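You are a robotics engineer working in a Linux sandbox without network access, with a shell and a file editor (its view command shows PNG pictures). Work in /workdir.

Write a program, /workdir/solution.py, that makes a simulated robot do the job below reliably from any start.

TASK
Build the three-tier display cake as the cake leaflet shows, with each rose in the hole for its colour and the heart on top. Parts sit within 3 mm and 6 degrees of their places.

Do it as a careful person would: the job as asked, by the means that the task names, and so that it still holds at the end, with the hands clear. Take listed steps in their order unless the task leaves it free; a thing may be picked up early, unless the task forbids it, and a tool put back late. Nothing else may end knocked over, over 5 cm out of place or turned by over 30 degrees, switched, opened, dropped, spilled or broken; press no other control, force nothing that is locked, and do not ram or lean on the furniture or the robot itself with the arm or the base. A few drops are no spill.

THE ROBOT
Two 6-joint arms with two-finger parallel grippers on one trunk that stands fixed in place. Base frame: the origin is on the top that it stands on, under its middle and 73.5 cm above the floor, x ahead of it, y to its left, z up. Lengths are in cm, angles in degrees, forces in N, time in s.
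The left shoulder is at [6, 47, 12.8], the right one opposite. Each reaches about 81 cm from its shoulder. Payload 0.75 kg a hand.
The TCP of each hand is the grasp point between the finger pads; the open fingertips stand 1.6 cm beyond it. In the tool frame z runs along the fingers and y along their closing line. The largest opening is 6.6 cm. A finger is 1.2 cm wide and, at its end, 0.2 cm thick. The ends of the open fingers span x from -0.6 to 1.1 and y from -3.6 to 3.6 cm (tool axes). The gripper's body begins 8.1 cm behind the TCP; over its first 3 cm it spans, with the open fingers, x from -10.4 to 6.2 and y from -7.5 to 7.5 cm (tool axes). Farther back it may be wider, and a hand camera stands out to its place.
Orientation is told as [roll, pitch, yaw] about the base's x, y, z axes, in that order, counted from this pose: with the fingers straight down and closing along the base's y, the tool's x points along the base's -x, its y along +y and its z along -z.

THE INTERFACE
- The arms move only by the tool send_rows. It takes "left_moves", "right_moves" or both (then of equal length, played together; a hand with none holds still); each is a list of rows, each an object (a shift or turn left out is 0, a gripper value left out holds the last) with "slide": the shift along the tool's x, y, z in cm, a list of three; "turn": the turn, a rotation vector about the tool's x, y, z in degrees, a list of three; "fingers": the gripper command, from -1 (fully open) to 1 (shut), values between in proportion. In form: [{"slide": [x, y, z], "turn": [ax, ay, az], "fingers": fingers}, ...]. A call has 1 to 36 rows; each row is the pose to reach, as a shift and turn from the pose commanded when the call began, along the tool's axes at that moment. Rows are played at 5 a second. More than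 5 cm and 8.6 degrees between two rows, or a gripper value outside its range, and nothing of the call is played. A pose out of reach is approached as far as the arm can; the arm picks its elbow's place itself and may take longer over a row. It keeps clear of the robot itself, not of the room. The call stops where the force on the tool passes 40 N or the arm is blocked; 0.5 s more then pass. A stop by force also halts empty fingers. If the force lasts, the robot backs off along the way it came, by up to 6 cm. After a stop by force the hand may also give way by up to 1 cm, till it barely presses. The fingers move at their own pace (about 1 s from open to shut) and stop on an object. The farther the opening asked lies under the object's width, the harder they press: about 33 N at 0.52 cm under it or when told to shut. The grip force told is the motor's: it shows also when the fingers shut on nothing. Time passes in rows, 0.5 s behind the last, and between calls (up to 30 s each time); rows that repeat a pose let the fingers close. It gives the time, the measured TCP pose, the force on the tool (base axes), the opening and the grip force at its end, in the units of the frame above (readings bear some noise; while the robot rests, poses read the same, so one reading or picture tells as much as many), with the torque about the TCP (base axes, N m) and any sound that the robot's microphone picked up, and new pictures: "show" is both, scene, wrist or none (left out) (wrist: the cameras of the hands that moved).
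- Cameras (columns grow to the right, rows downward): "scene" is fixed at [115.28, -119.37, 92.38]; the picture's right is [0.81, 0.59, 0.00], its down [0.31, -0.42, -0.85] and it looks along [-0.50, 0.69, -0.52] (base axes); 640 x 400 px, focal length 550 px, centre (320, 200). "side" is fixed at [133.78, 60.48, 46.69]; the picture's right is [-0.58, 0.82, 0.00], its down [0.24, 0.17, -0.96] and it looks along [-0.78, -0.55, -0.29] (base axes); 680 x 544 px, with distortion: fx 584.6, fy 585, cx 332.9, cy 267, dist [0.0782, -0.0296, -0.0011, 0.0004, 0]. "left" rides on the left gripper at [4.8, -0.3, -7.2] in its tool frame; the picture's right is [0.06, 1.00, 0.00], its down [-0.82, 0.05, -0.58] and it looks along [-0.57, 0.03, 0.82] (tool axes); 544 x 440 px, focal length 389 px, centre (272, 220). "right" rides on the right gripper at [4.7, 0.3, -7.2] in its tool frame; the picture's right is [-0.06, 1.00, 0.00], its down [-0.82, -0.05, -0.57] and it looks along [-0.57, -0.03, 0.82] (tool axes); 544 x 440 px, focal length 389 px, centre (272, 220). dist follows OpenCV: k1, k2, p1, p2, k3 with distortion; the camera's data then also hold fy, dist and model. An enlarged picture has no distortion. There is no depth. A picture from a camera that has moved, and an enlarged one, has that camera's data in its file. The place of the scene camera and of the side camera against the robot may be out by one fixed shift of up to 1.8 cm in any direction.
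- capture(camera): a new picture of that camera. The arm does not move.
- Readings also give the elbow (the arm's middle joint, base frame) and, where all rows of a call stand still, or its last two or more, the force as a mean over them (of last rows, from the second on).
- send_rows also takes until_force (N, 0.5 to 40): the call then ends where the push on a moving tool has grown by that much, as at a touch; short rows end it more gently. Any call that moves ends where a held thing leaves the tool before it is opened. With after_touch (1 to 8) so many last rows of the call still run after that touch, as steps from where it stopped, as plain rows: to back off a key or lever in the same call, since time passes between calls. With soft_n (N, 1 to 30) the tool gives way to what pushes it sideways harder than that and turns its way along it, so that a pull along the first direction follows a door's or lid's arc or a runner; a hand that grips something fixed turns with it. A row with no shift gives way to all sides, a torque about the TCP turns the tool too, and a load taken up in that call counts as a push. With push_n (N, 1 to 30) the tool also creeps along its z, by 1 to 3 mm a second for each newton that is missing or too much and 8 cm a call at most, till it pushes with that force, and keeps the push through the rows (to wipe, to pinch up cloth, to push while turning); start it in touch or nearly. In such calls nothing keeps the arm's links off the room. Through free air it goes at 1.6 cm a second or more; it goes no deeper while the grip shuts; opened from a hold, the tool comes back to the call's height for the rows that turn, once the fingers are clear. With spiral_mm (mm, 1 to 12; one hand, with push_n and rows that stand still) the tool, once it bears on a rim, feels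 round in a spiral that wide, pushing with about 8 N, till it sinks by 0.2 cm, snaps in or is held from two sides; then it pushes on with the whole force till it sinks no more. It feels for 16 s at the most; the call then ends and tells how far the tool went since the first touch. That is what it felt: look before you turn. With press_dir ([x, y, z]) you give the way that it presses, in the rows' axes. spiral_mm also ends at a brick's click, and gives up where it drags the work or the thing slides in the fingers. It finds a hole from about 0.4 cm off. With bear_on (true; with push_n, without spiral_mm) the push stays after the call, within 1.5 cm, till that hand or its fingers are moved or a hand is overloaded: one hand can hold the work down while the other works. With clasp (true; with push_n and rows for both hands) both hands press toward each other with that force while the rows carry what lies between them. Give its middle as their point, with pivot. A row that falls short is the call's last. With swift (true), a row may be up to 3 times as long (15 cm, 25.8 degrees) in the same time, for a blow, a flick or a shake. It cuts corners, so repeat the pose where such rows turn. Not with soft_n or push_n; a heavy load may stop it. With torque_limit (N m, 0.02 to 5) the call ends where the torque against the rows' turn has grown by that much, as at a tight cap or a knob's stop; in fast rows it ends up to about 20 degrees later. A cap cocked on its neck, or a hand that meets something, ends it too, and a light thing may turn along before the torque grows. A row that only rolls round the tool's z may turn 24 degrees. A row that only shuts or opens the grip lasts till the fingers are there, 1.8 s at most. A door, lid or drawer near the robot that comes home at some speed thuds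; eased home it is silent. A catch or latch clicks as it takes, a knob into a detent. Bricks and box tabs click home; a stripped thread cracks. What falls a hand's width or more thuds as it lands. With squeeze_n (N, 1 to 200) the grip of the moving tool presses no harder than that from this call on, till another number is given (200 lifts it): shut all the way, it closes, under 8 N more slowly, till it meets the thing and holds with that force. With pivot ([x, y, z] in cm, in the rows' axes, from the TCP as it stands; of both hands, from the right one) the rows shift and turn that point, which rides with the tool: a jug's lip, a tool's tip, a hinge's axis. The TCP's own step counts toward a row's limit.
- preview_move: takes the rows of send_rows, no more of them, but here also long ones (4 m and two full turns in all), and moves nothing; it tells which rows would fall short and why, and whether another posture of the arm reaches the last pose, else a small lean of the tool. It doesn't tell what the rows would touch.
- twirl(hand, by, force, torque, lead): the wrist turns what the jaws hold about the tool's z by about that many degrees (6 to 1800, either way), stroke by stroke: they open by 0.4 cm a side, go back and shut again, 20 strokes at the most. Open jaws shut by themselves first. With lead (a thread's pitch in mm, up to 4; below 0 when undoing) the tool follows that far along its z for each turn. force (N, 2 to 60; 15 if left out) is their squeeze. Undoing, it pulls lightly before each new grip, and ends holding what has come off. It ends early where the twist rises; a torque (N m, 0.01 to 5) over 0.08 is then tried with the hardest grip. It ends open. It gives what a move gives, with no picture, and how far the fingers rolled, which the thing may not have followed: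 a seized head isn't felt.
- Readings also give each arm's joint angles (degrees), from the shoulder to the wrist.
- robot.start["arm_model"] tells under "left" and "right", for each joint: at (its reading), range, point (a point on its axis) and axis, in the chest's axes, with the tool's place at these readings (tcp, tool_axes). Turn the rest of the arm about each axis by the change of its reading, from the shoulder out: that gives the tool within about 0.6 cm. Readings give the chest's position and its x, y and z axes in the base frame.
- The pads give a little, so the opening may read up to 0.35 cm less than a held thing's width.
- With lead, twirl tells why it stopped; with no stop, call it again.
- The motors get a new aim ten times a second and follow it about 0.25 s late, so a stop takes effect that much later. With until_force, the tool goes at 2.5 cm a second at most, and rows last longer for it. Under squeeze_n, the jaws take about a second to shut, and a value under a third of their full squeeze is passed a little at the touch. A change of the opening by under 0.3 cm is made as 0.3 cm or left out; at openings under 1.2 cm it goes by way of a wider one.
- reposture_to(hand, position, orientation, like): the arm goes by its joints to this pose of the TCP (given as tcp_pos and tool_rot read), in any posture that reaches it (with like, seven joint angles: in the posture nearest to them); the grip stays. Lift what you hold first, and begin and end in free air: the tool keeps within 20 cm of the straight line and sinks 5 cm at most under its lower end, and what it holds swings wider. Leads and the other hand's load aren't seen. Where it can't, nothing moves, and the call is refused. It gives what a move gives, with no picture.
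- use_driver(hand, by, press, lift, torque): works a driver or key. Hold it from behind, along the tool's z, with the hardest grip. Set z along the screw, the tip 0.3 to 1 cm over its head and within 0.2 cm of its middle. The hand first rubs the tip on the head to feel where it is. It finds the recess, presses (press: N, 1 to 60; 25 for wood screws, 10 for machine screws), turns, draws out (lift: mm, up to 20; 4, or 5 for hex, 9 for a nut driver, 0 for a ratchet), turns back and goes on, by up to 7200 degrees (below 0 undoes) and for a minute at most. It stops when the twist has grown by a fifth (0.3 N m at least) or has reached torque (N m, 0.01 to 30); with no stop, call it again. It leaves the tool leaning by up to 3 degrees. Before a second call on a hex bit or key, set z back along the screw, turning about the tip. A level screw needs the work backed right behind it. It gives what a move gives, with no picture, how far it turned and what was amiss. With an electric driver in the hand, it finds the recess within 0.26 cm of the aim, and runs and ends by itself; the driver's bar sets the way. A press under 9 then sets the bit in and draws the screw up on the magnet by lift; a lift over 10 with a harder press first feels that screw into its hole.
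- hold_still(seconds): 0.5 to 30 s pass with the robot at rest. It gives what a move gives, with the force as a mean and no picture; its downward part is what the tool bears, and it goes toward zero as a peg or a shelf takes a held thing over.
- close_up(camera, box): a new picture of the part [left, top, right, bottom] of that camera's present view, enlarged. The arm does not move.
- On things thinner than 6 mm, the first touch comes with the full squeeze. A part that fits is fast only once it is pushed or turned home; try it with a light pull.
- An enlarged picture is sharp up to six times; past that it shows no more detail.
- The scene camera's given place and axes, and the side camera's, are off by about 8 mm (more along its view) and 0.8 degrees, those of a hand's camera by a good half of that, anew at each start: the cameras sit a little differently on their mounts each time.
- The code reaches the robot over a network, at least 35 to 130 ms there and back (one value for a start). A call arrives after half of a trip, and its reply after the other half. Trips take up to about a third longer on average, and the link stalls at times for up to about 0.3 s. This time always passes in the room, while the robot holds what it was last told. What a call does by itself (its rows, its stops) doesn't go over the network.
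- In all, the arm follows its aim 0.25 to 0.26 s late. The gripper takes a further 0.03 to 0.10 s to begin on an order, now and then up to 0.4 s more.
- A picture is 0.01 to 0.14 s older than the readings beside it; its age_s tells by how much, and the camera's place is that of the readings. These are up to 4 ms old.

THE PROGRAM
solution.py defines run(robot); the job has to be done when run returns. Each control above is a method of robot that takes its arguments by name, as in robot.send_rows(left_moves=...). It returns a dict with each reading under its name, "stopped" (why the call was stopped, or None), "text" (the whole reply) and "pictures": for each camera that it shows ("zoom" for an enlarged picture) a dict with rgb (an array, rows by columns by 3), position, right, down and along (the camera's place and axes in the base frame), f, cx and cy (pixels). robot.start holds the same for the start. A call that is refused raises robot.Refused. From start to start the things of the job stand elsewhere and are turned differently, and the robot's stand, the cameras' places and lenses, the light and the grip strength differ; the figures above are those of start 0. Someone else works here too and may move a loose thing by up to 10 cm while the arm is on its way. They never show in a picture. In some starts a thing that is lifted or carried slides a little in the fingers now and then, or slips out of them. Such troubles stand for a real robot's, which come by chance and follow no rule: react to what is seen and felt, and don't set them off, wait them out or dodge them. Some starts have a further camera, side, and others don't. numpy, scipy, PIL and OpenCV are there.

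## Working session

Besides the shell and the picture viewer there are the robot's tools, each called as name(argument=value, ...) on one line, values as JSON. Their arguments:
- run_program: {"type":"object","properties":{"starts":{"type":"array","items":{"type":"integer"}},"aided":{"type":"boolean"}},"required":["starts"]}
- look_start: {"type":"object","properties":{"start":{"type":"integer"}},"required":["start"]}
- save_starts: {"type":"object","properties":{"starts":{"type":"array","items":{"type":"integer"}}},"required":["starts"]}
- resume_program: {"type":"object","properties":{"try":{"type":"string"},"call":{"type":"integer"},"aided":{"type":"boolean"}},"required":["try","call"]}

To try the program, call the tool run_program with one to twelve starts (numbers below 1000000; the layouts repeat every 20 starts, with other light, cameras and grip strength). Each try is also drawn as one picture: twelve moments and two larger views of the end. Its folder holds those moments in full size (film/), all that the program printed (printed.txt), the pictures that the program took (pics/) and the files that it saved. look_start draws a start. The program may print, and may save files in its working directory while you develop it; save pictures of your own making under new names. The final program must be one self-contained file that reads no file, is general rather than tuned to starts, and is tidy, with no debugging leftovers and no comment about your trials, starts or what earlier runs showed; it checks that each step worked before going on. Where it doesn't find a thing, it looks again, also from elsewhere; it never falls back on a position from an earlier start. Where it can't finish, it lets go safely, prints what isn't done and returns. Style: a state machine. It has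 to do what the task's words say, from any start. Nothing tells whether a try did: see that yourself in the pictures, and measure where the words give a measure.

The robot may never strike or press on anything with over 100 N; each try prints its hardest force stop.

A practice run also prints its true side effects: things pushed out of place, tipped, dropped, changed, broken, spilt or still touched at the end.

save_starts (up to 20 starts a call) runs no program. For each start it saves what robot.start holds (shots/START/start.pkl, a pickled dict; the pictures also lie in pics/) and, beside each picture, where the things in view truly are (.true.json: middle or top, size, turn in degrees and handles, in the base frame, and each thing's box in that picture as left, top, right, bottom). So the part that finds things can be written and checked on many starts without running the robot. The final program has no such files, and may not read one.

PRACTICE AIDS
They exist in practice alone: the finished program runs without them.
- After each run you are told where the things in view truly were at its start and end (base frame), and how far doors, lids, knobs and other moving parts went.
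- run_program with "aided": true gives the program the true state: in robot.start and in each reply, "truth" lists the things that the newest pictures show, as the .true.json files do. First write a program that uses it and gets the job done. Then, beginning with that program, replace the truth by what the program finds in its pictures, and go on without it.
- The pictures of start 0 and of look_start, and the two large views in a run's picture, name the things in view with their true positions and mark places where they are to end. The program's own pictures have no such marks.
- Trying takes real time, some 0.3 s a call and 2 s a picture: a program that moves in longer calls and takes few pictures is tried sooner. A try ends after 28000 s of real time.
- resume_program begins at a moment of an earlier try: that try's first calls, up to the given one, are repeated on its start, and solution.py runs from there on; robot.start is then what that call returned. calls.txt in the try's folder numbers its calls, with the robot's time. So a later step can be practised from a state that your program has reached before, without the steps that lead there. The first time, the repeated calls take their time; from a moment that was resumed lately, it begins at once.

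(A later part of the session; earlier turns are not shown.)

```bash
cd /workdir && (nohup python3 lab/l2.py c2a 016_start9 016_start1 013_start8 014_start8 015_start1 keep=.8 show=.02 > /tmp/l2a.log 2>&1 &) ; (nohup python3 lab/l2.py c2b 016_start3 016_start5 015_start8 014_start9 keep=.8 show=.02 > /tmp/l2b.log 2>&1 &) ; cat src/20_kit.py src/25_net.py src/30_views.py
```

```text
# ---------------------------------------------------------------------------------------------- the kit
# Every part has its origin at its lowest point as it stands in the cake, and its z axis upward.

BOARD_TOP = 1.2
RACKS = [  # x, y, half width, half length, top, radius of the bores, their offsets along y
    (-6.5, -27.5, 1.5, 7.8, 3.2, 0.61, (-6, 0, 6)),
    (-0.5, -27.5, 1.5, 7.8, 3.2, 0.61, (-6, 0, 6)),
    (6, -27.5, 1.2, 7.8, 3, 0.37, (-6, 0, 6)),
    (12.5, -27.5, 1.2, 7.8, 3, 0.37, (-6, 0, 6)),
    (7.5, 27.5, 1.2, 7.8, 3, 0.37, (-6, 0, 6)),
    (14, 27.5, 1.4, 1.4, 3.2, 0.37, (0,))]
MAT_X, MAT_Y = (-9.94, 20.72), (-37.2, 37.2)
TIER_TOP = {"bottom": 5.8, "middle": 5.1, "top": 4.5}
KNOB_TOP = {"middle": 7.3, "top": 6.7}
HOLES = {  # the holes in a tier for each kind of part
    "bottom": {"pillar": three(4.6, 180), "red": three(7.6, 180), "pink": three(7.6, 0)},
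    "middle": {"pillar": three(2.9, 180), "yellow": three(4.4, 0)},
    "top": {}}
RINGS = {"pillar": (0.8, SOCKET), "red": (0.78, RED_RING), "pink": (0.78, PINK_RING), "yellow": (0.78, YELLOW_RING)}


def board_shape():
    rim = np.array([-0.7, 0.7])
    blocks = [(box(MAT_X + rim, MAT_Y + rim, (0, BOARD_TOP - 0.01)), OTHER),
              (box(MAT_X, MAT_Y, (BOARD_TOP - 0.01, BOARD_TOP)), MAT)]
    bores = []
    for x, y, wide, long, top, radius, offsets in RACKS:
        blocks.append((box((x - wide, x + wide), (y - long, y + long), (BOARD_TOP, top)), RACK))
        bores += [disc(x, y + offset, top, radius, BORE) for offset in offsets]
    return Shape(bores, blocks)


def leaflet_shape():
    sheet = [(x + d, y, z) for x, z in ((0, 0), (-13.54, 27.01)) for d in (0, -0.3) for y in (-21, 21)]
    return Shape(blocks=[(sheet, LEAFLET), (box((-19.16, 0), (-21, 21), (0, 0.1)), LEAFLET)])


def tier_shape(name, icing, plate, plate_top, ribbon_top, below=None):
    top, under = TIER_TOP[name], 0.8 if below else 0
    profiles = [(0, 0, [
        (under, 0, PLATE), (under, plate - (0.25 if below else 0), PLATE), (plate_top - 0.1, plate, PLATE),
        (plate_top, plate, PLATE), (plate_top, icing + 0.28, TRIM), (plate_top + 0.3, icing + 0.28, TRIM),
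        (plate_top + 0.45, icing + 0.02, TRIM), (ribbon_top, icing + 0.02, ICING), (top - 0.34, icing, ICING),
        (top - 0.1, icing - 0.1, ICING), (top, icing - 0.34, ICING), (top, 0, None)])]
    drums = [(0, 0, under, plate_top + 0.3, plate), (0, 0, plate_top, top, icing)]
    for kind, holes in HOLES[name].items():
        profiles += [disc(x, y, top, *RINGS[kind]) for x, y, _ in holes]
    if below:
        knob = KNOB_TOP[name]
        profiles += [(0, 0, [(top, 0.87, KNOB), (knob, 0.87, KNOB), (knob, 0, None)]), disc(0, 0, knob, 0.32, BORE)]
        profiles += [(x, y, [(0, 0, FOOT), (0, 0.88, FOOT), (under, 0.95, None)]) for x, y, _ in HOLES[below]["pillar"]]
        drums += [(0, 0, top, knob, 0.87)] + [(x, y, 0, under, 0.95) for x, y, _ in HOLES[below]["pillar"]]
    return Shape(profiles, drums=drums)


def pillar_shape():
    return Shape([(0, 0, [
        (0, 0, SPIGOT), (0, 0.42, SPIGOT), (0.32, 0.56, SPIGOT), (1.8, 0.56, PILLAR), (1.8, 0.99, PILLAR),
        (2.06, 0.99, PILLAR), (2.43, 0.76, PILLAR), (5.26, 0.7, PILLAR), (5.47, 0.99, PILLAR), (5.8, 0.99, PILLAR),
        (5.8, 0.56, CAP), (6.11, 0.56, CAP), (6.5, 0.31, CAP), (6.5, 0, None)])],
        drums=[(0, 0, 0, 6.5, 0.55), (0, 0, 1.8, 5.75, 0.97)])


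def rose_shape(colour):
    return Shape([(0, 0, [
        (0, 0, STEM), (0, 0.06, STEM), (0.46, 0.28, STEM), (1.67, 0.28, STEM), (1.67, 0.63, STEM),
        (1.96, 1.04, colour), (2.35, 1.25, colour), (3.05, 1.34, colour), (3.43, 0.95, colour), (3.69, 0.4, colour),
        (3.69, 0, None)])], drums=[(0, 0, 0, 1.7, 0.3), (0, 0, 1.65, 3.7, 0.75), (0, 0, 2.0, 3.35, 1.3)])


def heart_shape():
    lobe = (1.1, 4.98, 0) + 1.14 * heading(np.arange(-25, 151, 25))
    half = [(-0.1, 2.47), (0.1, 2.47), (1.53, 3.73), *lobe[:, :2]]
    pin = [(0, 0, PIN), (0, 0.12, PIN), (0.4, 0.28, PIN), (1.76, 0.28, PIN), (1.76, 0.71, PIN), (2.06, 0.71, PIN),
           (2.68, 0.3, PIN), (2.68, 0, None)]
    halves = [([(x, side * y, z) for y, z in half for x in (-0.31, 0.31)], HEART) for side in (1, -1)]
    return Shape([(0, 0, pin)], halves, [(0, 0, 0, 1.8, 0.3), (0, 0, 1.8, 2.7, 0.7)])


def finger_shape(side):
    """A finger in the tool's axes, as it stands when the gripper is shut."""
    wedge = box((-0, 0.99), (0, side * 0.16), (1.6,)) + box((-2.23, 2.21), (side * 0.61, side * 2.9), (-4.55,))
    section = (1.76, -4.91, 0) + 1.05 * heading(np.array([-100, -60, -20, 10, 35, 60, 100, 180]))
    return Shape(blocks=[(wedge, FINGER), ([(x, side * y, z) for x, z, _ in section for y in (0.5, 4)], FINGER)])


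SHAPES = {
    "board": board_shape(), "leaflet": leaflet_shape(), "pillar": pillar_shape(), "heart": heart_shape(),
    "bottom": tier_shape("bottom", 9.2, 10.55, 0.82, 2.17),
    "middle": tier_shape("middle", 5.8, 6.37, 1, 2.46, below="bottom"),
    "top": tier_shape("top", 3.6, 4.17, 1, 2.47, below="middle"),
    "red": rose_shape(RED), "pink": rose_shape(PINK), "yellow": rose_shape(YELLOW),
    "finger+": finger_shape(1), "finger-": finger_shape(-1),
    "clutter": Shape(blocks=[(box((22, 74), (-52, 52), (0, 9)), OTHER)])}  # where things not yet found may lie

# ---------------------------------------------------------------------------------------------- labelling pixels

class Labeller:
    """A small U-Net that tells how likely each 2 x 2 pixels of a picture show each label."""

    def __init__(self, packed):
        data = zlib.decompress(base64.b85decode("".join(packed.split())))
        self.layers, start = [], 0
        while start < len(data):
            rows, columns = map(int, np.frombuffer(data, "<u2", 2, start))
            scale, bias = np.frombuffer(data, "<f4", 2 * columns, start + 4).reshape(2, -1)
            start += 4 + 8 * columns
            self.layers.append((np.frombuffer(data, np.int8, rows * columns, start).reshape(rows, -1) * scale, bias))
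            start += rows * columns

    def scores(self, rgb):
        layers = iter(self.layers)

        def convolve(x, stride=1):
            weights, bias = next(layers)
            if len(weights) > x.shape[2]:
                windows = sliding_window_view(np.pad(x, ((1, 1), (1, 1), (0, 0))), (3, 3), (0, 1))
                x = windows[::stride, ::stride].transpose(0, 1, 3, 4, 2)
            return (x.reshape(-1, len(weights)) @ weights + bias).reshape(*x.shape[:2], -1)

        height, width = rgb.shape[0] // 2, rgb.shape[1] // 2
        x = ((rgb.astype(np.float32) - 128) / 64).reshape(height, 2, width, 2, 3).swapaxes(1, 2)
        levels = [np.maximum(convolve(x.reshape(height, width, 12)), 0)]
        for _ in range(4):
            x = np.maximum(convolve(levels[-1], 2), 0)
            levels.append(np.maximum(x + convolve(x), 0))
        x = levels.pop()
        while levels:
            x = np.maximum(cv2.resize(convolve(x), None, fx=2, fy=2) + levels.pop(), 0)
            x = np.maximum(x + convolve(x), 0)
        return convolve(x)

    def chances(self, rgb):
        height, width = rgb.shape[:2]
        padded = np.pad(rgb, ((0, -height % 32), (0, -width % 32), (0, 0)), "edge")
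        scores = (self.scores(padded) + self.scores(padded[:, ::-1])[:, ::-1])[:height // 2, :width // 2] / 2
        odds = np.exp(scores - scores.max(2, keepdims=True))
        return odds / odds.sum(2, keepdims=True)

# ---------------------------------------------------------------------------------------------- pictures

def camera_pose(picture):
    axes = np.column_stack([picture["right"], picture["down"], picture["along"]])
    return pose(picture["position"], Rotation.from_matrix(axes).as_matrix())


class View(Thing):
    """A labelled picture at the pose of its camera (axes: right, down, along), with the robot's parts in its way."""

    def __init__(self, picture, bearer=None, offset=np.eye(4)):
        super().__init__(bearer.at @ offset if bearer else camera_pose(picture), spread(1.5, 1), bearer)
        self.f, self.centre = picture["f"], np.array([picture["cx"], picture["cy"]]) - 0.5
        self.rgb = np.asarray(picture["rgb"])
        self.size = np.array(self.rgb.shape[1::-1])
        self.riders, self.obstacles, self.arm = [], [], None

    def chances(self):
        return LABELLER.chances(self.rgb)

    @property
    def eye(self):
        return self.at[:3, 3]

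    def local(self, points):
        at = self.at
        return (points - at[:3, 3]) @ at[:3, :3]

    def project(self, points):
        p = self.local(points)
        return p[..., :2] / np.maximum(p[..., 2:], 1e-3) * self.f + self.centre

    def rays(self, pixels):
        flat = (np.asarray(pixels, float) - self.centre) / self.f
        return unit(np.concatenate([flat, np.ones(flat.shape[:-1] + (1,))], -1)) @ self.at[:3, :3].T

    def shows(self, points, border=0):
        pixels = self.project(points)
        inside = ((pixels >= border) & (pixels <= self.size - 1 - border)).all(-1)
        return inside & (self.local(points)[..., 2] > 1)

    def may_show(self, body):
        p = self.local(body.middle)
        slopes = np.vstack([-self.centre, self.size - self.centre]) / self.f
        beyond = (p[:2] - slopes * p[2]) * [[-1], [1]] / np.hypot(1, slopes)
        return max(beyond.max(), -p[2]) < body.radius

    def chances_at(self, pixels):
        """The chances of the labels at a table of pixels; outside the picture they are all 0."""
        return cv2.remap(self.chances, (pixels.astype(np.float32) - 0.5) / 2, None, cv2.INTER_LINEAR)

    def screens(self):
        """The parts of the robot that may hide things."""
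        return [Body(kind, self.at @ at) for kind, at in self.riders] + self.obstacles


class Outline:
    """Points on a body where the label changes in a view, with the normals in the picture."""

    def __init__(self, body, view, others=(), spacing=5.0):
        eye = apply(inverse(body.at), view.eye)
        away = max(length(eye - body.shape.middle), 0.6 * body.shape.radius)
        own, tangents = body.shape.curves(eye, spacing * away / view.f)
        seen = view.shows(apply(body.at, own), 3)
        own, tangents = own[seen], tangents[seen]
        points = apply(body.at, own)
        pixels = view.project(points)
        normals = unit(view.project(apply(body.at, own + 1e-3 * tangents)) - pixels)[:, ::-1] * [1, -1]
        sides = body.cast(view.eye, view.rays(np.vstack([pixels - 0.25 * normals, pixels + 0.25 * normals])))[1]
        sides = np.where(sides == OTHER, NOTHING, sides).reshape(2, -1)
        normals[sides[0] < sides[1]] *= -1
        keep = sides[0] != sides[1]
        if keep.any():
            count, away = keep.sum(), length(points[keep] - view.eye)
            near = np.vstack([pixels[keep] - 2 * normals[keep], pixels[keep] + 2 * normals[keep]])
            far = cast_all([other for other in others if other is not body], view.eye, view.rays(near))[0]
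            keep[keep] = far.reshape(2, count).min(0) > away - 0.15 - 0.005 * away
        self.body, self.view = body, view
        self.own, self.normals = own[keep], normals[keep]
        self.inner, self.outer = sides.max(0)[keep], sides.min(0)[keep]
        self.found, self.strength = pixels[keep], np.zeros(len(self.own))

    def contrast(self):
        """For each point what the labels count: 1 if they belong inside of the edge, -1 if outside."""
        labels = np.arange(LABEL_COUNT)
        inside, outside = labels == self.inner[:, None], labels == self.outer[:, None]
        rim = self.outer == NOTHING
        if self.body.kind in SMALL_PARTS:
            inside[rim] = np.isin(labels, self.body.shape.labels)
        outside[rim] = ~inside[rim] & ((labels != FINGER) | (self.body.kind in SMALL_PARTS))
        return inside.astype(np.float32) - outside

    def seek(self, reach):
        """Looks along each normal for the place where the inner label gives way to the outer one."""
        step = 1 if reach < 9 else 2
        offsets = np.arange(-reach - 3 * step, reach + 3.1 * step, step)
        pixels = self.view.project(apply(self.body.at, self.own))
        chances = self.view.chances_at(pixels[:, None] + offsets[:, None] * self.normals[:, None])
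        profile = (chances @ self.contrast()[:, :, None])[..., 0]
        runs = sliding_window_view(profile, 6, 1)
        strength = np.minimum(runs[..., :3].max(2), -runs[..., 3:].min(2)) * (runs[..., 2] > 0) * (runs[..., 3] <= 0)
        best = np.arange(len(pixels)), (strength * np.exp(-(offsets[2:-3] / reach) ** 2)).argmax(1)
        before, after = runs[best][:, 2:4].T
        offset = offsets[2:-3][best[1]] + step * np.clip(before / np.maximum(before - after, 1e-6), 0, 1)
        self.found, self.strength = pixels + offset[:, None] * self.normals, np.maximum(strength[best], 0)
        return self

    def misfit(self):
        """The points, how far each lies from its edge (px), how that changes as it moves, and how much is usual."""
        points = apply(self.body.at, self.own)
        view = self.view
        p = view.local(points)
        error = ((view.project(points) - self.found) * self.normals).sum(1)
        sideways = (self.normals * p[:, :2]).sum(1) / p[:, 2]
        rate = np.column_stack([self.normals, -sideways]) * (view.f / p[:, 2:]) @ view.at[:3, :3].T
        return points, error, rate, np.hypot(0.6, LABEL_BLUR[self.inner] * view.f / p[:, 2])

    def matched(self):
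        """For each point how surely it lies on its edge."""
        _, error, _, usual = self.misfit()
        return self.strength * np.exp(-(error / usual) ** 2 / 8)


def step_rates(points, rate, about):
    """How the misfit changes with a step (as in nudged) of the points about a centre."""
    return np.hstack([rate, np.radians(np.cross(points - about, rate))])


def outlines_of(views, bodies, others, spacing=6.0):
    result = []
    for view in views:
        shown = [body for body in others if view.may_show(body)] + view.screens()
        result += [Outline(body, view, shown, spacing) for body in bodies if view.may_show(body)]
    return [outline for outline in result if len(outline.own)]


def adjust(views, bodies, free, reaches, others=None, start=None):
    """Moves the free things till the bodies' outlines lie on the edges of the labels, and lessens their doubt.

    Their present poses and doubts are the prior; `start` may give other poses to begin from.  It returns the outlines.
    """
    slots = {item: np.arange(6 * i, 6 * i + 6) for i, item in enumerate(free)}
    priors = [(Thing(item.at, bearer=item.bearer), np.linalg.inv(item.doubt)) for item in free]
    for item, at in zip(free, start or ()):
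        item.at = at
    for reach in reaches:
        outlines = [outline.seek(reach) for outline in outlines_of(views, bodies, bodies if others is None else others)]
        for share in (0.5, 0.3, 0.2):
            matrix, slope = np.zeros((6 * len(free),) * 2), np.zeros(6 * len(free))
            for outline in outlines:
                seen, seeing = outline.body.chain(), outline.view.chain()
                movers = [(item, 1) for item in seen if item in slots and item not in seeing]
                movers += [(item, -1) for item in seeing if item in slots and item not in seen]
                if movers:
                    points, error, rate, usual = outline.misfit()
                    scale = np.maximum(usual, share * reach / 2)
                    weight = outline.strength / (scale * (1 + (error / scale) ** 2 / 6)) ** 2
                    weight /= 1 + outline.strength.sum() / (10 + 8 * outline.body.radius)
                    rates = np.hstack([sign * step_rates(points, rate, item.middle) for item, sign in movers])
                    slot = np.concatenate([slots[item] for item, _ in movers])
                    matrix[np.ix_(slot, slot)] += rates.T @ (rates * weight[:, None])
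                    slope[slot] += rates.T @ (weight * error)
            for item, (prior, firmness) in zip(free, priors):
                matrix[np.ix_(slots[item], slots[item])] += firmness
                slope[slots[item]] -= firmness @ gap(item.at, prior.at, item.middle)
            doubt = np.linalg.inv(matrix)
            for item, step in zip(free, (-doubt @ slope).reshape(-1, 6)):
                item.at = nudged(item.at, step, item.middle)
    for item in free:
        item.doubt = doubt[np.ix_(slots[item], slots[item])]
    return outlines


def agreement(outlines):
    """The share of the outlines' points that lie on their edges."""
    return sum(outline.matched().sum() for outline in outlines) / (sum(len(outline.own) for outline in outlines) + 5)


def rough_camera(view, bodies):
    """The pose of the camera, within its doubt, at which the bodies best cover their labels."""
    random = np.random.default_rng(0)
    rays = view.rays(random.uniform(-20, view.size + 20, (8000, 2)))
    far, label, _ = cast_all([body for body in bodies if view.may_show(body)], view.eye, rays)
    far = np.minimum(far, view.eye[2] / np.maximum(-rays[:, 2], 0.05))
    label = np.maximum(label, OTHER)
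    odds = np.bincount(label)[label] ** -0.7
    chosen = random.choice(len(rays), 700, replace=False, p=odds / odds.sum())
    points, label = view.eye + rays[chosen] * far[chosen, None], label[chosen]
    telling = view.chances.sum(2) - view.chances[..., FINGER]
    root, draws = np.linalg.cholesky(view.doubt), random.normal(0, 1.2, (500, 6))
    for size in (0.7, 0.5, 0.35, 0.25, 0.15, 0.1, 0):
        steps = draws @ root.T
        seen = apply(inverse(pose(view.eye + steps[:, :3], turn(steps[:, 3:]) @ view.at[:3, :3])), points)
        cells = ((seen[..., :2] / np.maximum(seen[..., 2:], 0.1) * view.f + view.centre + 0.5) // 2).astype(int)
        column, row = np.moveaxis(np.clip(cells, 0, view.size // 2 - 1), -1, 0)
        inside = (column == cells[..., 0]) & (row == cells[..., 1])
        fit = (inside * (view.chances[row, column, label] - 0.8 * telling[row, column])).mean(1)
        best = draws[np.argsort(0.0015 * (draws ** 2).sum(1) - fit)[:15]]
        draws = np.vstack([best, np.tile(best, (12, 1)) + random.normal(0, size, (180, 6))])
    return nudged(view.at, root @ draws[0])
```

```bash
cd /workdir && cat src/40_search.py src/65_scene.py
```

```text
# ---------------------------------------------------------------------------------------------- finding things

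def evenly_round(count):
    """Directions spread evenly over the sphere."""
    z = 1 - (2 * np.arange(count) + 1) / count
    return heading(137.5 * np.arange(count)) * np.sqrt(1 - z * z)[:, None] + z[:, None] * UP


SIGHT_LINES = evenly_round(120)
INNER_PROBES, OUTER_PROBES = 30, 14
SEARCH_AREA = np.array([(15, -60, 0.2), (80, 60, 26)])


@functools.cache
def probes_of(kind):
    """For each line of sight some points on the shape with their labels, then some points just beside it."""
    shape, random, size = SHAPES[kind], np.random.default_rng(0), 56
    across = np.linspace(-1.25, 1.25, size) * shape.radius
    grid = np.stack([*np.meshgrid(across, across), np.zeros((size, size))], -1).reshape(-1, 3)
    points, labels = [], []
    for sight in SIGHT_LINES:
        eye, plane = shape.middle + 60 * sight, shape.middle + grid @ turn_onto(UP, sight).T
        rays = unit(plane - eye)
        far, label = shape.cast(eye, rays)
        hits = np.flatnonzero(label >= 0)
        odds = np.bincount(label[hits])[label[hits]] ** -0.6
        inner = random.choice(hits, INNER_PROBES, replace=False, p=odds / odds.sum())
        beside = cv2.distanceTransform((label < 0).reshape(size, size).astype(np.uint8), cv2.DIST_L2, 3).ravel()
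        outer = random.choice(np.flatnonzero((beside > 1.5) & (beside < 4)), OUTER_PROBES, replace=False)
        points.append(np.vstack([eye + rays[inner] * far[inner, None], plane[outer]]))
        labels.append(label[inner])
    return np.array(points, np.float32), np.array(labels)


class Evidence:
    """What a view shows beyond the bodies that are known."""

    def __init__(self, view, bodies):
        self.view, self.shape = view, view.chances.shape[:2]
        self.rays = view.rays(np.indices(self.shape)[::-1].reshape(2, -1).T * 2 + 0.5)
        self.far, self.loose = np.full(len(self.rays), np.inf), view.chances.reshape(-1, LABEL_COUNT).copy()
        for body in view.screens() + list(bodies):
            self.explain(body)

    def explain(self, body):
        if self.view.may_show(body):
            far = body.cast(self.view.eye, self.rays)[0]
            self.far = np.minimum(self.far, far)
            covered = cv2.dilate(np.isfinite(far).reshape(self.shape).astype(np.uint8), np.ones((5, 5)))
            self.loose[np.ix_(np.flatnonzero(covered), body.labels)] = 0

    def choose(self, kind):
        """Prepares what each pixel says for and against a thing of this kind."""
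        labels = np.arange(LABEL_COUNT)
        own = np.isin(labels, SHAPES[kind].labels)
        self.support = self.loose @ own.astype(np.float32)
        chances = self.view.chances.reshape(-1, LABEL_COUNT)
        self.against = chances @ (~own & ((labels < PILLAR) | (labels == LEAFLET))).astype(np.float32)
        self.against += 0.3 * chances @ (~own & (labels >= PILLAR) & (labels < FINGER)).astype(np.float32)

    def cells(self, points):
        """The cells that show points, and whether the points can be seen there."""
        column, row = np.moveaxis((self.view.project(points) + 0.5) // 2, -1, 0)
        inside = (column >= 0) & (column < self.shape[1]) & (row >= 0) & (row < self.shape[0])
        cells = np.where(inside, row * self.shape[1] + column, 0).astype(int)
        return cells, inside & (length(points - self.view.eye) < self.far[cells] + 0.3)

    def votes(self, points):
        cells, seen = self.cells(points)
        return seen * (self.support[cells] - self.against[cells])

    def scores(self, kind, poses):
        """How well a thing at each of the poses fits the view (up to 1), and the share of it that is in sight."""
        points, labels = probes_of(kind)
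        sight = ((apply(inverse(poses), self.view.eye) - SHAPES[kind].middle) @ SIGHT_LINES.T).argmax(1)
        cells, seen = self.cells(apply(poses, points[sight]))
        inner, outer, n = cells[:, :INNER_PROBES], cells[:, INNER_PROBES:], INNER_PROBES
        fit = (self.support[inner] + self.loose[inner, labels[sight]]) / 2 - self.against[inner]
        telling = np.minimum(self.support[inner] + self.against[inner], 1)
        excess = (seen[:, n:] * self.support[outer]).mean(1)
        return (seen[:, :n] * fit).mean(1) - 0.5 * excess, (seen[:, :n] * telling).mean(1)


class Search:
    """Looks through views for things that the known bodies don't explain."""

    def __init__(self, views, bodies):
        self.views, self.bodies = views, list(bodies)
        self.evidence = [Evidence(view, bodies) for view in views]
        self.random = np.random.default_rng(len(bodies))

    def scores(self, kind, poses):
        return np.sum([evidence.scores(kind, poses) for evidence in self.evidence], 0)

    def seeds(self, kind, area):
        """A few points on which the views agree that they belong to such a thing."""
        points = [np.zeros((0, 3))]
        for evidence in self.evidence:
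            cells = np.flatnonzero(evidence.support > 0.6)
            rays = evidence.rays[self.random.choice(cells, min(len(cells), 150), replace=False)]
            along = evidence.view.eye + rays[:, None] * np.arange(5, 220, 0.5)[:, None]
            points.append(along[((along > area[0]) & (along < area[1])).all(2)])
        points = np.vstack(points)
        votes = sum(evidence.votes(points) for evidence in self.evidence) - 0.01 * points[:, 2]
        for _ in range(4):
            if len(points) and votes.max() > 0.5:
                seed = points[votes.argmax()]
                votes[length(points - seed) < 0.7 * SHAPES[kind].radius] = 0
                yield seed

    def best_pose(self, kind, seed):
        """The pose through a point that fits best, by a random search that narrows."""
        random, shape, count = self.random, SHAPES[kind], 900
        tilts = np.choose(random.integers(4, size=count), [0, 90, *np.degrees(np.arccos(random.uniform(-1, 1, (2, count))))])
        tilts = tilts if kind in SMALL_PARTS else np.abs(random.normal(0, 7, count))
        rot = spin(2, random.uniform(0, 360, count)) @ spin(1, tilts) @ spin(2, random.uniform(0, 360, count))
        anchors = random.choice(probes_of(kind)[0][:, :INNER_PROBES].reshape(-1, 3), count)
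        poses = pose(seed, rot) @ pose(-anchors)
        for size in (1, 0.8, 0.6, 0.45, 0.3, 0.2, 0.12, 0):
            score = self.scores(kind, poses)[0] - np.maximum(-0.2 - apply(poses, shape.corners[::5])[..., 2].min(1), 0)
            best = poses[np.argsort(-score)[:20]]
            steps = random.normal(0, size * np.r_[[0.13 * shape.radius] * 3, [14 if kind in SMALL_PARTS else 4] * 2, 20], (240, 6))
            moves = pose(shape.middle + steps[:, :3], turn(steps[:, 3:])) @ pose(-shape.middle)
            poses = np.vstack([best, np.tile(best, (12, 1, 1)) @ moves])
        return poses[0]

    def refine(self, kind, at):
        """The body near a pose, fitted to the edges.  A tier is tried at several turns."""
        trials = []
        for angle in (0,) if kind in SMALL_PARTS else range(0, 120, 20):
            body = Body(kind, at @ pose(rot=spin(2, angle)), spread(1.5, 25))
            outlines = adjust(self.views, [body], [body], (14, 9, 6, 4), self.bodies)
            trials.append((agreement(outlines), len(trials), body))
        return max(trials)[2]

    def find(self, kind, area=SEARCH_AREA):
        """The likeliest further thing of a kind, or None."""
        for evidence in self.evidence:
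            evidence.choose(kind)
        poses = np.array([self.best_pose(kind, seed) for seed in self.seeds(kind, area)])
        if not len(poses):
            return None
        for at in poses[np.argsort(-self.scores(kind, poses)[0])[:2]]:
            body = self.refine(kind, at)
            score, sight = self.scores(kind, body.at[None])[:, 0]
            if score > max(0.9, 0.4 * sight):
                self.bodies.append(body)
                for evidence in self.evidence:
                    evidence.explain(body)
                return body
        return None

# ---------------------------------------------------------------------------------------------- the scene

KIT = {"bottom": 1, "middle": 1, "top": 1, **SMALL_PARTS}
USUAL_BOARD, USUAL_LEAFLET = pose([45, 0, 0]), pose([29, 0, 0])
NAMES = {kind: kind for kind in SHAPES} | {tier: tier + " tier" for tier in TIER_TOP} | {rose: rose + " rose" for rose in ROSES}
WHOLE_TABLE = [(48, -27, 2), (48, 0, 2), (48, 27, 2)]


def flat_spread(shift, angle):
    """The doubt of something that lies flat on the table."""
    return spread([shift, shift, 0.001], [0.001, 0.001, angle])


def fit_mount(mount, views):
    """The camera's pose in the tool's axes, from its views of the fingers, which are given in those axes."""
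    camera = Thing(mount)
    for reaches in ((40, 28, 18, 10), (8, 5, 3)):
        start, camera.at, camera.doubt = camera.at, mount, spread(0.4, 0.5)
        for view, fingers in views:
            view.bearer, view.offset = camera, np.eye(4)
            adjust([view], fingers, [camera], reaches, start=[start])
            start = camera.at
    return camera.at


def presence(body, views, others):
    """How much of a body the views show where it should be, and how much of it they show to be something else."""
    points, labels = probes_of(body.kind)
    shown = absent = 0
    for view in views:
        sight = ((apply(inverse(body.at), view.eye) - body.shape.middle) @ SIGHT_LINES.T).argmax()
        probes = apply(body.at, points[sight, :INNER_PROBES])
        pixels = view.project(probes)
        screens = [other for other in others if other is not body and view.may_show(other)] + view.screens()
        free = view.shows(probes) & (cast_all(screens, view.eye, view.rays(pixels))[0] > length(probes - view.eye) - 0.1)
        chances = view.chances_at(pixels[None])[0] * free[:, None]
        own = (chances[:, body.labels].sum(1) + chances[np.arange(INNER_PROBES), labels[sight]]).mean() / 2
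        shown, absent = shown + own, absent + (chances.sum(1) - chances[:, FINGER]).mean() - own
    return shown, absent


def turn_by_feet(tier, views, others):
    """The turn about its axis that puts a tier's feet where the views show feet; 0 unless that is clear."""
    angles = np.arange(0, 360, 5)
    ring = apply(tier.at, three(length(tier.shape.drums[-1, :2]), 180)[0] @ np.swapaxes(spin(2, angles), 1, 2) + 0.3 * UP)
    votes = np.zeros(len(angles))
    for view in views:
        toward = unit((view.eye - tier.middle) * [1, 1, 0])
        front = spin(2, np.array([-40, -15, 15, 40])) @ toward * 0.9
        points = (ring[:, None] + front).reshape(-1, 3)
        pixels = view.project(points)
        far, label, _ = cast_all([other for other in others if view.may_show(other)] + view.screens(), view.eye, view.rays(pixels))
        seen = view.shows(points) & ((far > length(points - view.eye)) | (label == FOOT))
        votes += (seen * (view.chances_at(pixels[None])[0, :, FOOT] - 0.25)).reshape(len(angles), -1).mean(1)
    votes = votes.reshape(3, -1).sum(0)
    return angles[votes.argmax()] if votes.max() > max(votes[0], 0) + 0.25 else 0


class Scene:
    """What is known of the things on the table, and the looking that keeps it true."""

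    def __init__(self, robot, arms):
        self.robot, self.arms = robot, arms
        self.camera = View(robot.start["pictures"]["scene"])
        self.board = Body("board", USUAL_BOARD)
        self.bodies, self.strayed, self.lost_at = [self.board], [], []

    def of_kind(self, *kinds):
        return [body for body in self.bodies if body.kind in kinds]

    def missing(self):
        return [kind for kind, count in KIT.items() for _ in range(count - len(self.of_kind(kind)))]

    def zoom(self, point, half):
        """The scene camera's enlarged view of what lies within about `half` of a point."""
        camera, point = self.camera, np.asarray(point, float)
        reach = np.clip(half * camera.f / length(point - camera.eye) / camera.size[1], 1 / 12, 0.45) * camera.size
        centre = np.clip(camera.project(point), reach, camera.size - reach)
        box = np.round(np.r_[centre - reach, centre + reach]).astype(int).tolist()
        view = View(self.robot.close_up(camera="scene", box=box)["pictures"]["zoom"], camera)
        view.obstacles = [body for arm in self.arms for body in arm.bodies()]
        return view

    def hand_view(self, arm):
        view = View(arm.picture(), arm.hand, arm.mount)
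        view.riders = [(kind, inverse(arm.mount) @ at) for kind, at in arm.fingers()]
        view.obstacles = [body for other in self.arms if other is not arm for body in other.bodies()]
        view.arm, view.q = arm, arm.q
        return view

    def find_board(self):
        """Finds the board, the leaflet and the scene camera's true pose; tells whether it did."""
        view, told, trials = self.zoom(USUAL_BOARD[:3, 3], 42), self.camera.at, []
        view.ride_on(None)
        for shift in itertools.product((0, -2.5, 2.5), (0, -2.5, 2.5), (0,)):
            board = Body("board", raised(USUAL_BOARD, shift), flat_spread(2.5, 0.001))
            view.at, view.doubt = told, spread(1.5, 0.8)
            outlines = adjust([view], [board], [view, board], (12, 8, 5, 3), start=[rough_camera(view, [board])])
            trials.append((agreement(outlines), len(trials), view.at, board.at))
            if trials[-1][0] > 0.5:
                break
        fit, _, view.at, self.board.at = max(trials)
        self.camera.at, self.camera.doubt, self.board.doubt = view.at, spread(0.5, 0.3), flat_spread(0.1, 0.1)
        self.find_leaflet(view)
        return fit > 0.2

    def find_leaflet(self, view):
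        leaflet = Body("leaflet", USUAL_LEAFLET, flat_spread(6, 8))
        adjust([view], [leaflet], [leaflet], (50, 35, 24, 16, 10, 6, 4), self.bodies)
        self.bodies = [body for body in self.bodies if body.kind != "leaflet"] + [leaflet]

    def loosen(self, body, slack=1.0):
        """Allows for what may have happened to a body since it was last seen."""
        if body.is_held():
            hand = body.bearer.at
            axes = lever(body.middle - apply(hand, PAD)) @ np.kron(np.eye(2), hand[:3, :3])
            body.doubt = axes @ spread([0.15 * slack, 0.05, 0.15 * slack], np.array([2, 4, 2]) * slack) @ axes.T
        elif body.seat:
            body.doubt = spread(0.02 * slack, 0.2 * slack)
        elif body.kind in ("bottom", "leaflet", "board"):
            body.doubt = body.doubt + flat_spread(0.06 * slack, 0.4 * slack)
        else:
            body.doubt = body.doubt + spread(0.06 * slack, 1.5 * slack)

    def refit(self, body, views, turns=(0,), near=None):
        """Fits one body afresh with all that it bears, from several turns about its axis; tells how well it fits."""
        group = [other for other in self.bodies if body in other.chain()]
        trials = [(agreement([outline.seek(4) for outline in outlines_of(views, group, self.bodies)]) + 0.05, -1, body.at, body.doubt)]
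        self.loosen(body, 4 if body.is_held() else 15)
        at, doubt = body.at if near is None else near, body.doubt
        for angle in turns:
            body.at, body.doubt = at @ pose(rot=spin(2, angle)), doubt
            outlines = adjust(views, group, [body], (22, 14, 9, 6, 4), self.bodies)
            trials.append((agreement(outlines), len(trials), body.at, body.doubt))
        fit, _, body.at, body.doubt = max(trials)
        return fit

    def is_amiss(self, body, views, outlines=()):
        """Whether the views speak against a body being where it is thought to be."""
        shown, absent = (1, 0) if body is self.board else presence(body, views, self.bodies)
        own = [outline for outline in outlines if outline.body is body]
        return absent > max(0.3, shown) or (sum(len(outline.own) for outline in own) > 30 and agreement(own) < 0.2)

    def lose(self, body):
        """Forgets a body and all that it bears.  The cake itself is kept, to be found again as a whole."""
        print(f"The {NAMES[body.kind]} is not where it was.")
        self.lost_at.append(body.middle)
        for arm in self.arms:
            arm.held = None if arm.held is body else arm.held
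        if body.kind == "bottom":
            self.strayed = [other for other in self.bodies if body in other.chain()]
        self.bodies = [other for other in self.bodies if body not in other.chain()]

    def look(self, arms, point=None, half=7, in_touch=False):
        """Takes pictures from the hands, and of a point with the scene camera, and brings what they show up to date."""
        for arm in arms:
            arm.believe(arm.calibration.hand(arm.q))
            if arm.held and arm.is_shut():
                self.lose(arm.held)
            if in_touch or arm.is_laden():
                arm.hand.doubt = arm.hand.doubt + spread(0.12, 0.35)
        views = [self.hand_view(arm) for arm in arms] + ([] if point is None else [self.zoom(point, half)])
        shown = [body for body in self.bodies if any(view.may_show(body) for view in views)]
        movable = [body for body in shown if body is not self.board and not (body.seat and body.kind in SMALL_PARTS)]
        for body in movable:
            self.loosen(body)
        self.camera.doubt = self.camera.doubt + spread(0.005, 0.005)
        lookers = [arm.hand for arm in arms] + [self.camera]
        before = [(item, item.offset, item.doubt) for item in lookers + movable]
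        starts = [self.rough_hand(view, shown) for view in views[:len(arms)]]
        outlines = adjust(views, shown, lookers + movable, (12, 7, 4, 3), start=starts)
        amiss = [body for body in shown if self.is_amiss(body, views, outlines)]
        if amiss:
            for item, offset, doubt in before:
                item.offset, item.doubt = offset, doubt
            sound = [body for body in shown if not set(amiss) & set(body.chain())]
            outlines = adjust(views, sound, lookers + [body for body in movable if body in sound], (12, 7, 4, 3), shown, starts)
            for body in sorted(amiss, key=lambda body: -body.radius):
                if body in self.bodies and self.is_amiss(body, views, [o.seek(4) for o in outlines_of(views, [body], shown)]):
                    if (self.refit(body, views) < 0.3 or self.is_amiss(body, views)) and not body.is_held() and body is not self.board:
                        self.lose(body)
        for tier in set(self.of_kind("top")) & set(shown):
            if not tier.seat and (angle := turn_by_feet(tier, views, self.bodies)):
                tier.at, tier.doubt = tier.at @ pose(rot=spin(2, wrap(angle, 120))), spread(0.1, [1, 1, 5])
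                adjust(views, [tier], [tier], (6, 4, 3), shown)
        for arm, view, (_, at, doubt) in zip(arms, views, before):
            view.fit = agreement([outline for outline in outlines if outline.view is view])
            if view.fit < 0.25:
                arm.hand.at, arm.hand.doubt = at, doubt
            elif not in_touch and not arm.is_laden():
                arm.calibration.learn(arm.q, arm.hand.at, np.linalg.inv(arm.hand.doubt) - np.linalg.inv(doubt))
            arm.believe(arm.hand)
            view.ride_on(None)
        return views

    @staticmethod
    def rough_hand(view, bodies):
        """Where a hand's fit is to begin: where it is thought to be, unless that is very doubtful."""
        hand = view.bearer
        to_eye = lever(view.eye - hand.middle)
        view.doubt = to_eye @ hand.doubt @ to_eye.T
        if np.trace(view.doubt[:3, :3]) < 0.1 and np.trace(view.doubt[3:, 3:]) < 0.8:
            return hand.at
        return rough_camera(view, bodies) @ inverse(view.offset)

    def search(self, views, kinds):
        """Looks through views for missing things of some kinds."""
        for view in views:
            if view.arm:
                view.at = view.arm.calibration.links(view.q)[2] @ view.arm.mount
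        large = [body for body in self.of_kind("leaflet", *TIER_TOP) if not body.bearer]
        for body in large:
            self.loosen(body, 3)
        adjust(views, self.bodies, [self.camera] + large, (8, 5, 3))
        search = Search(views, self.bodies)
        for kind in kinds:
            while kind in self.missing() and (body := search.find(kind)):
                if kind == "bottom" and self.strayed:
                    self.bodies, cake, self.strayed = self.bodies + self.strayed, self.strayed[0], []
                    self.refit(cake, views, range(0, 360, 20), body.at)
                    search = Search(views, self.bodies)
                else:
                    self.bodies.append(body)
```

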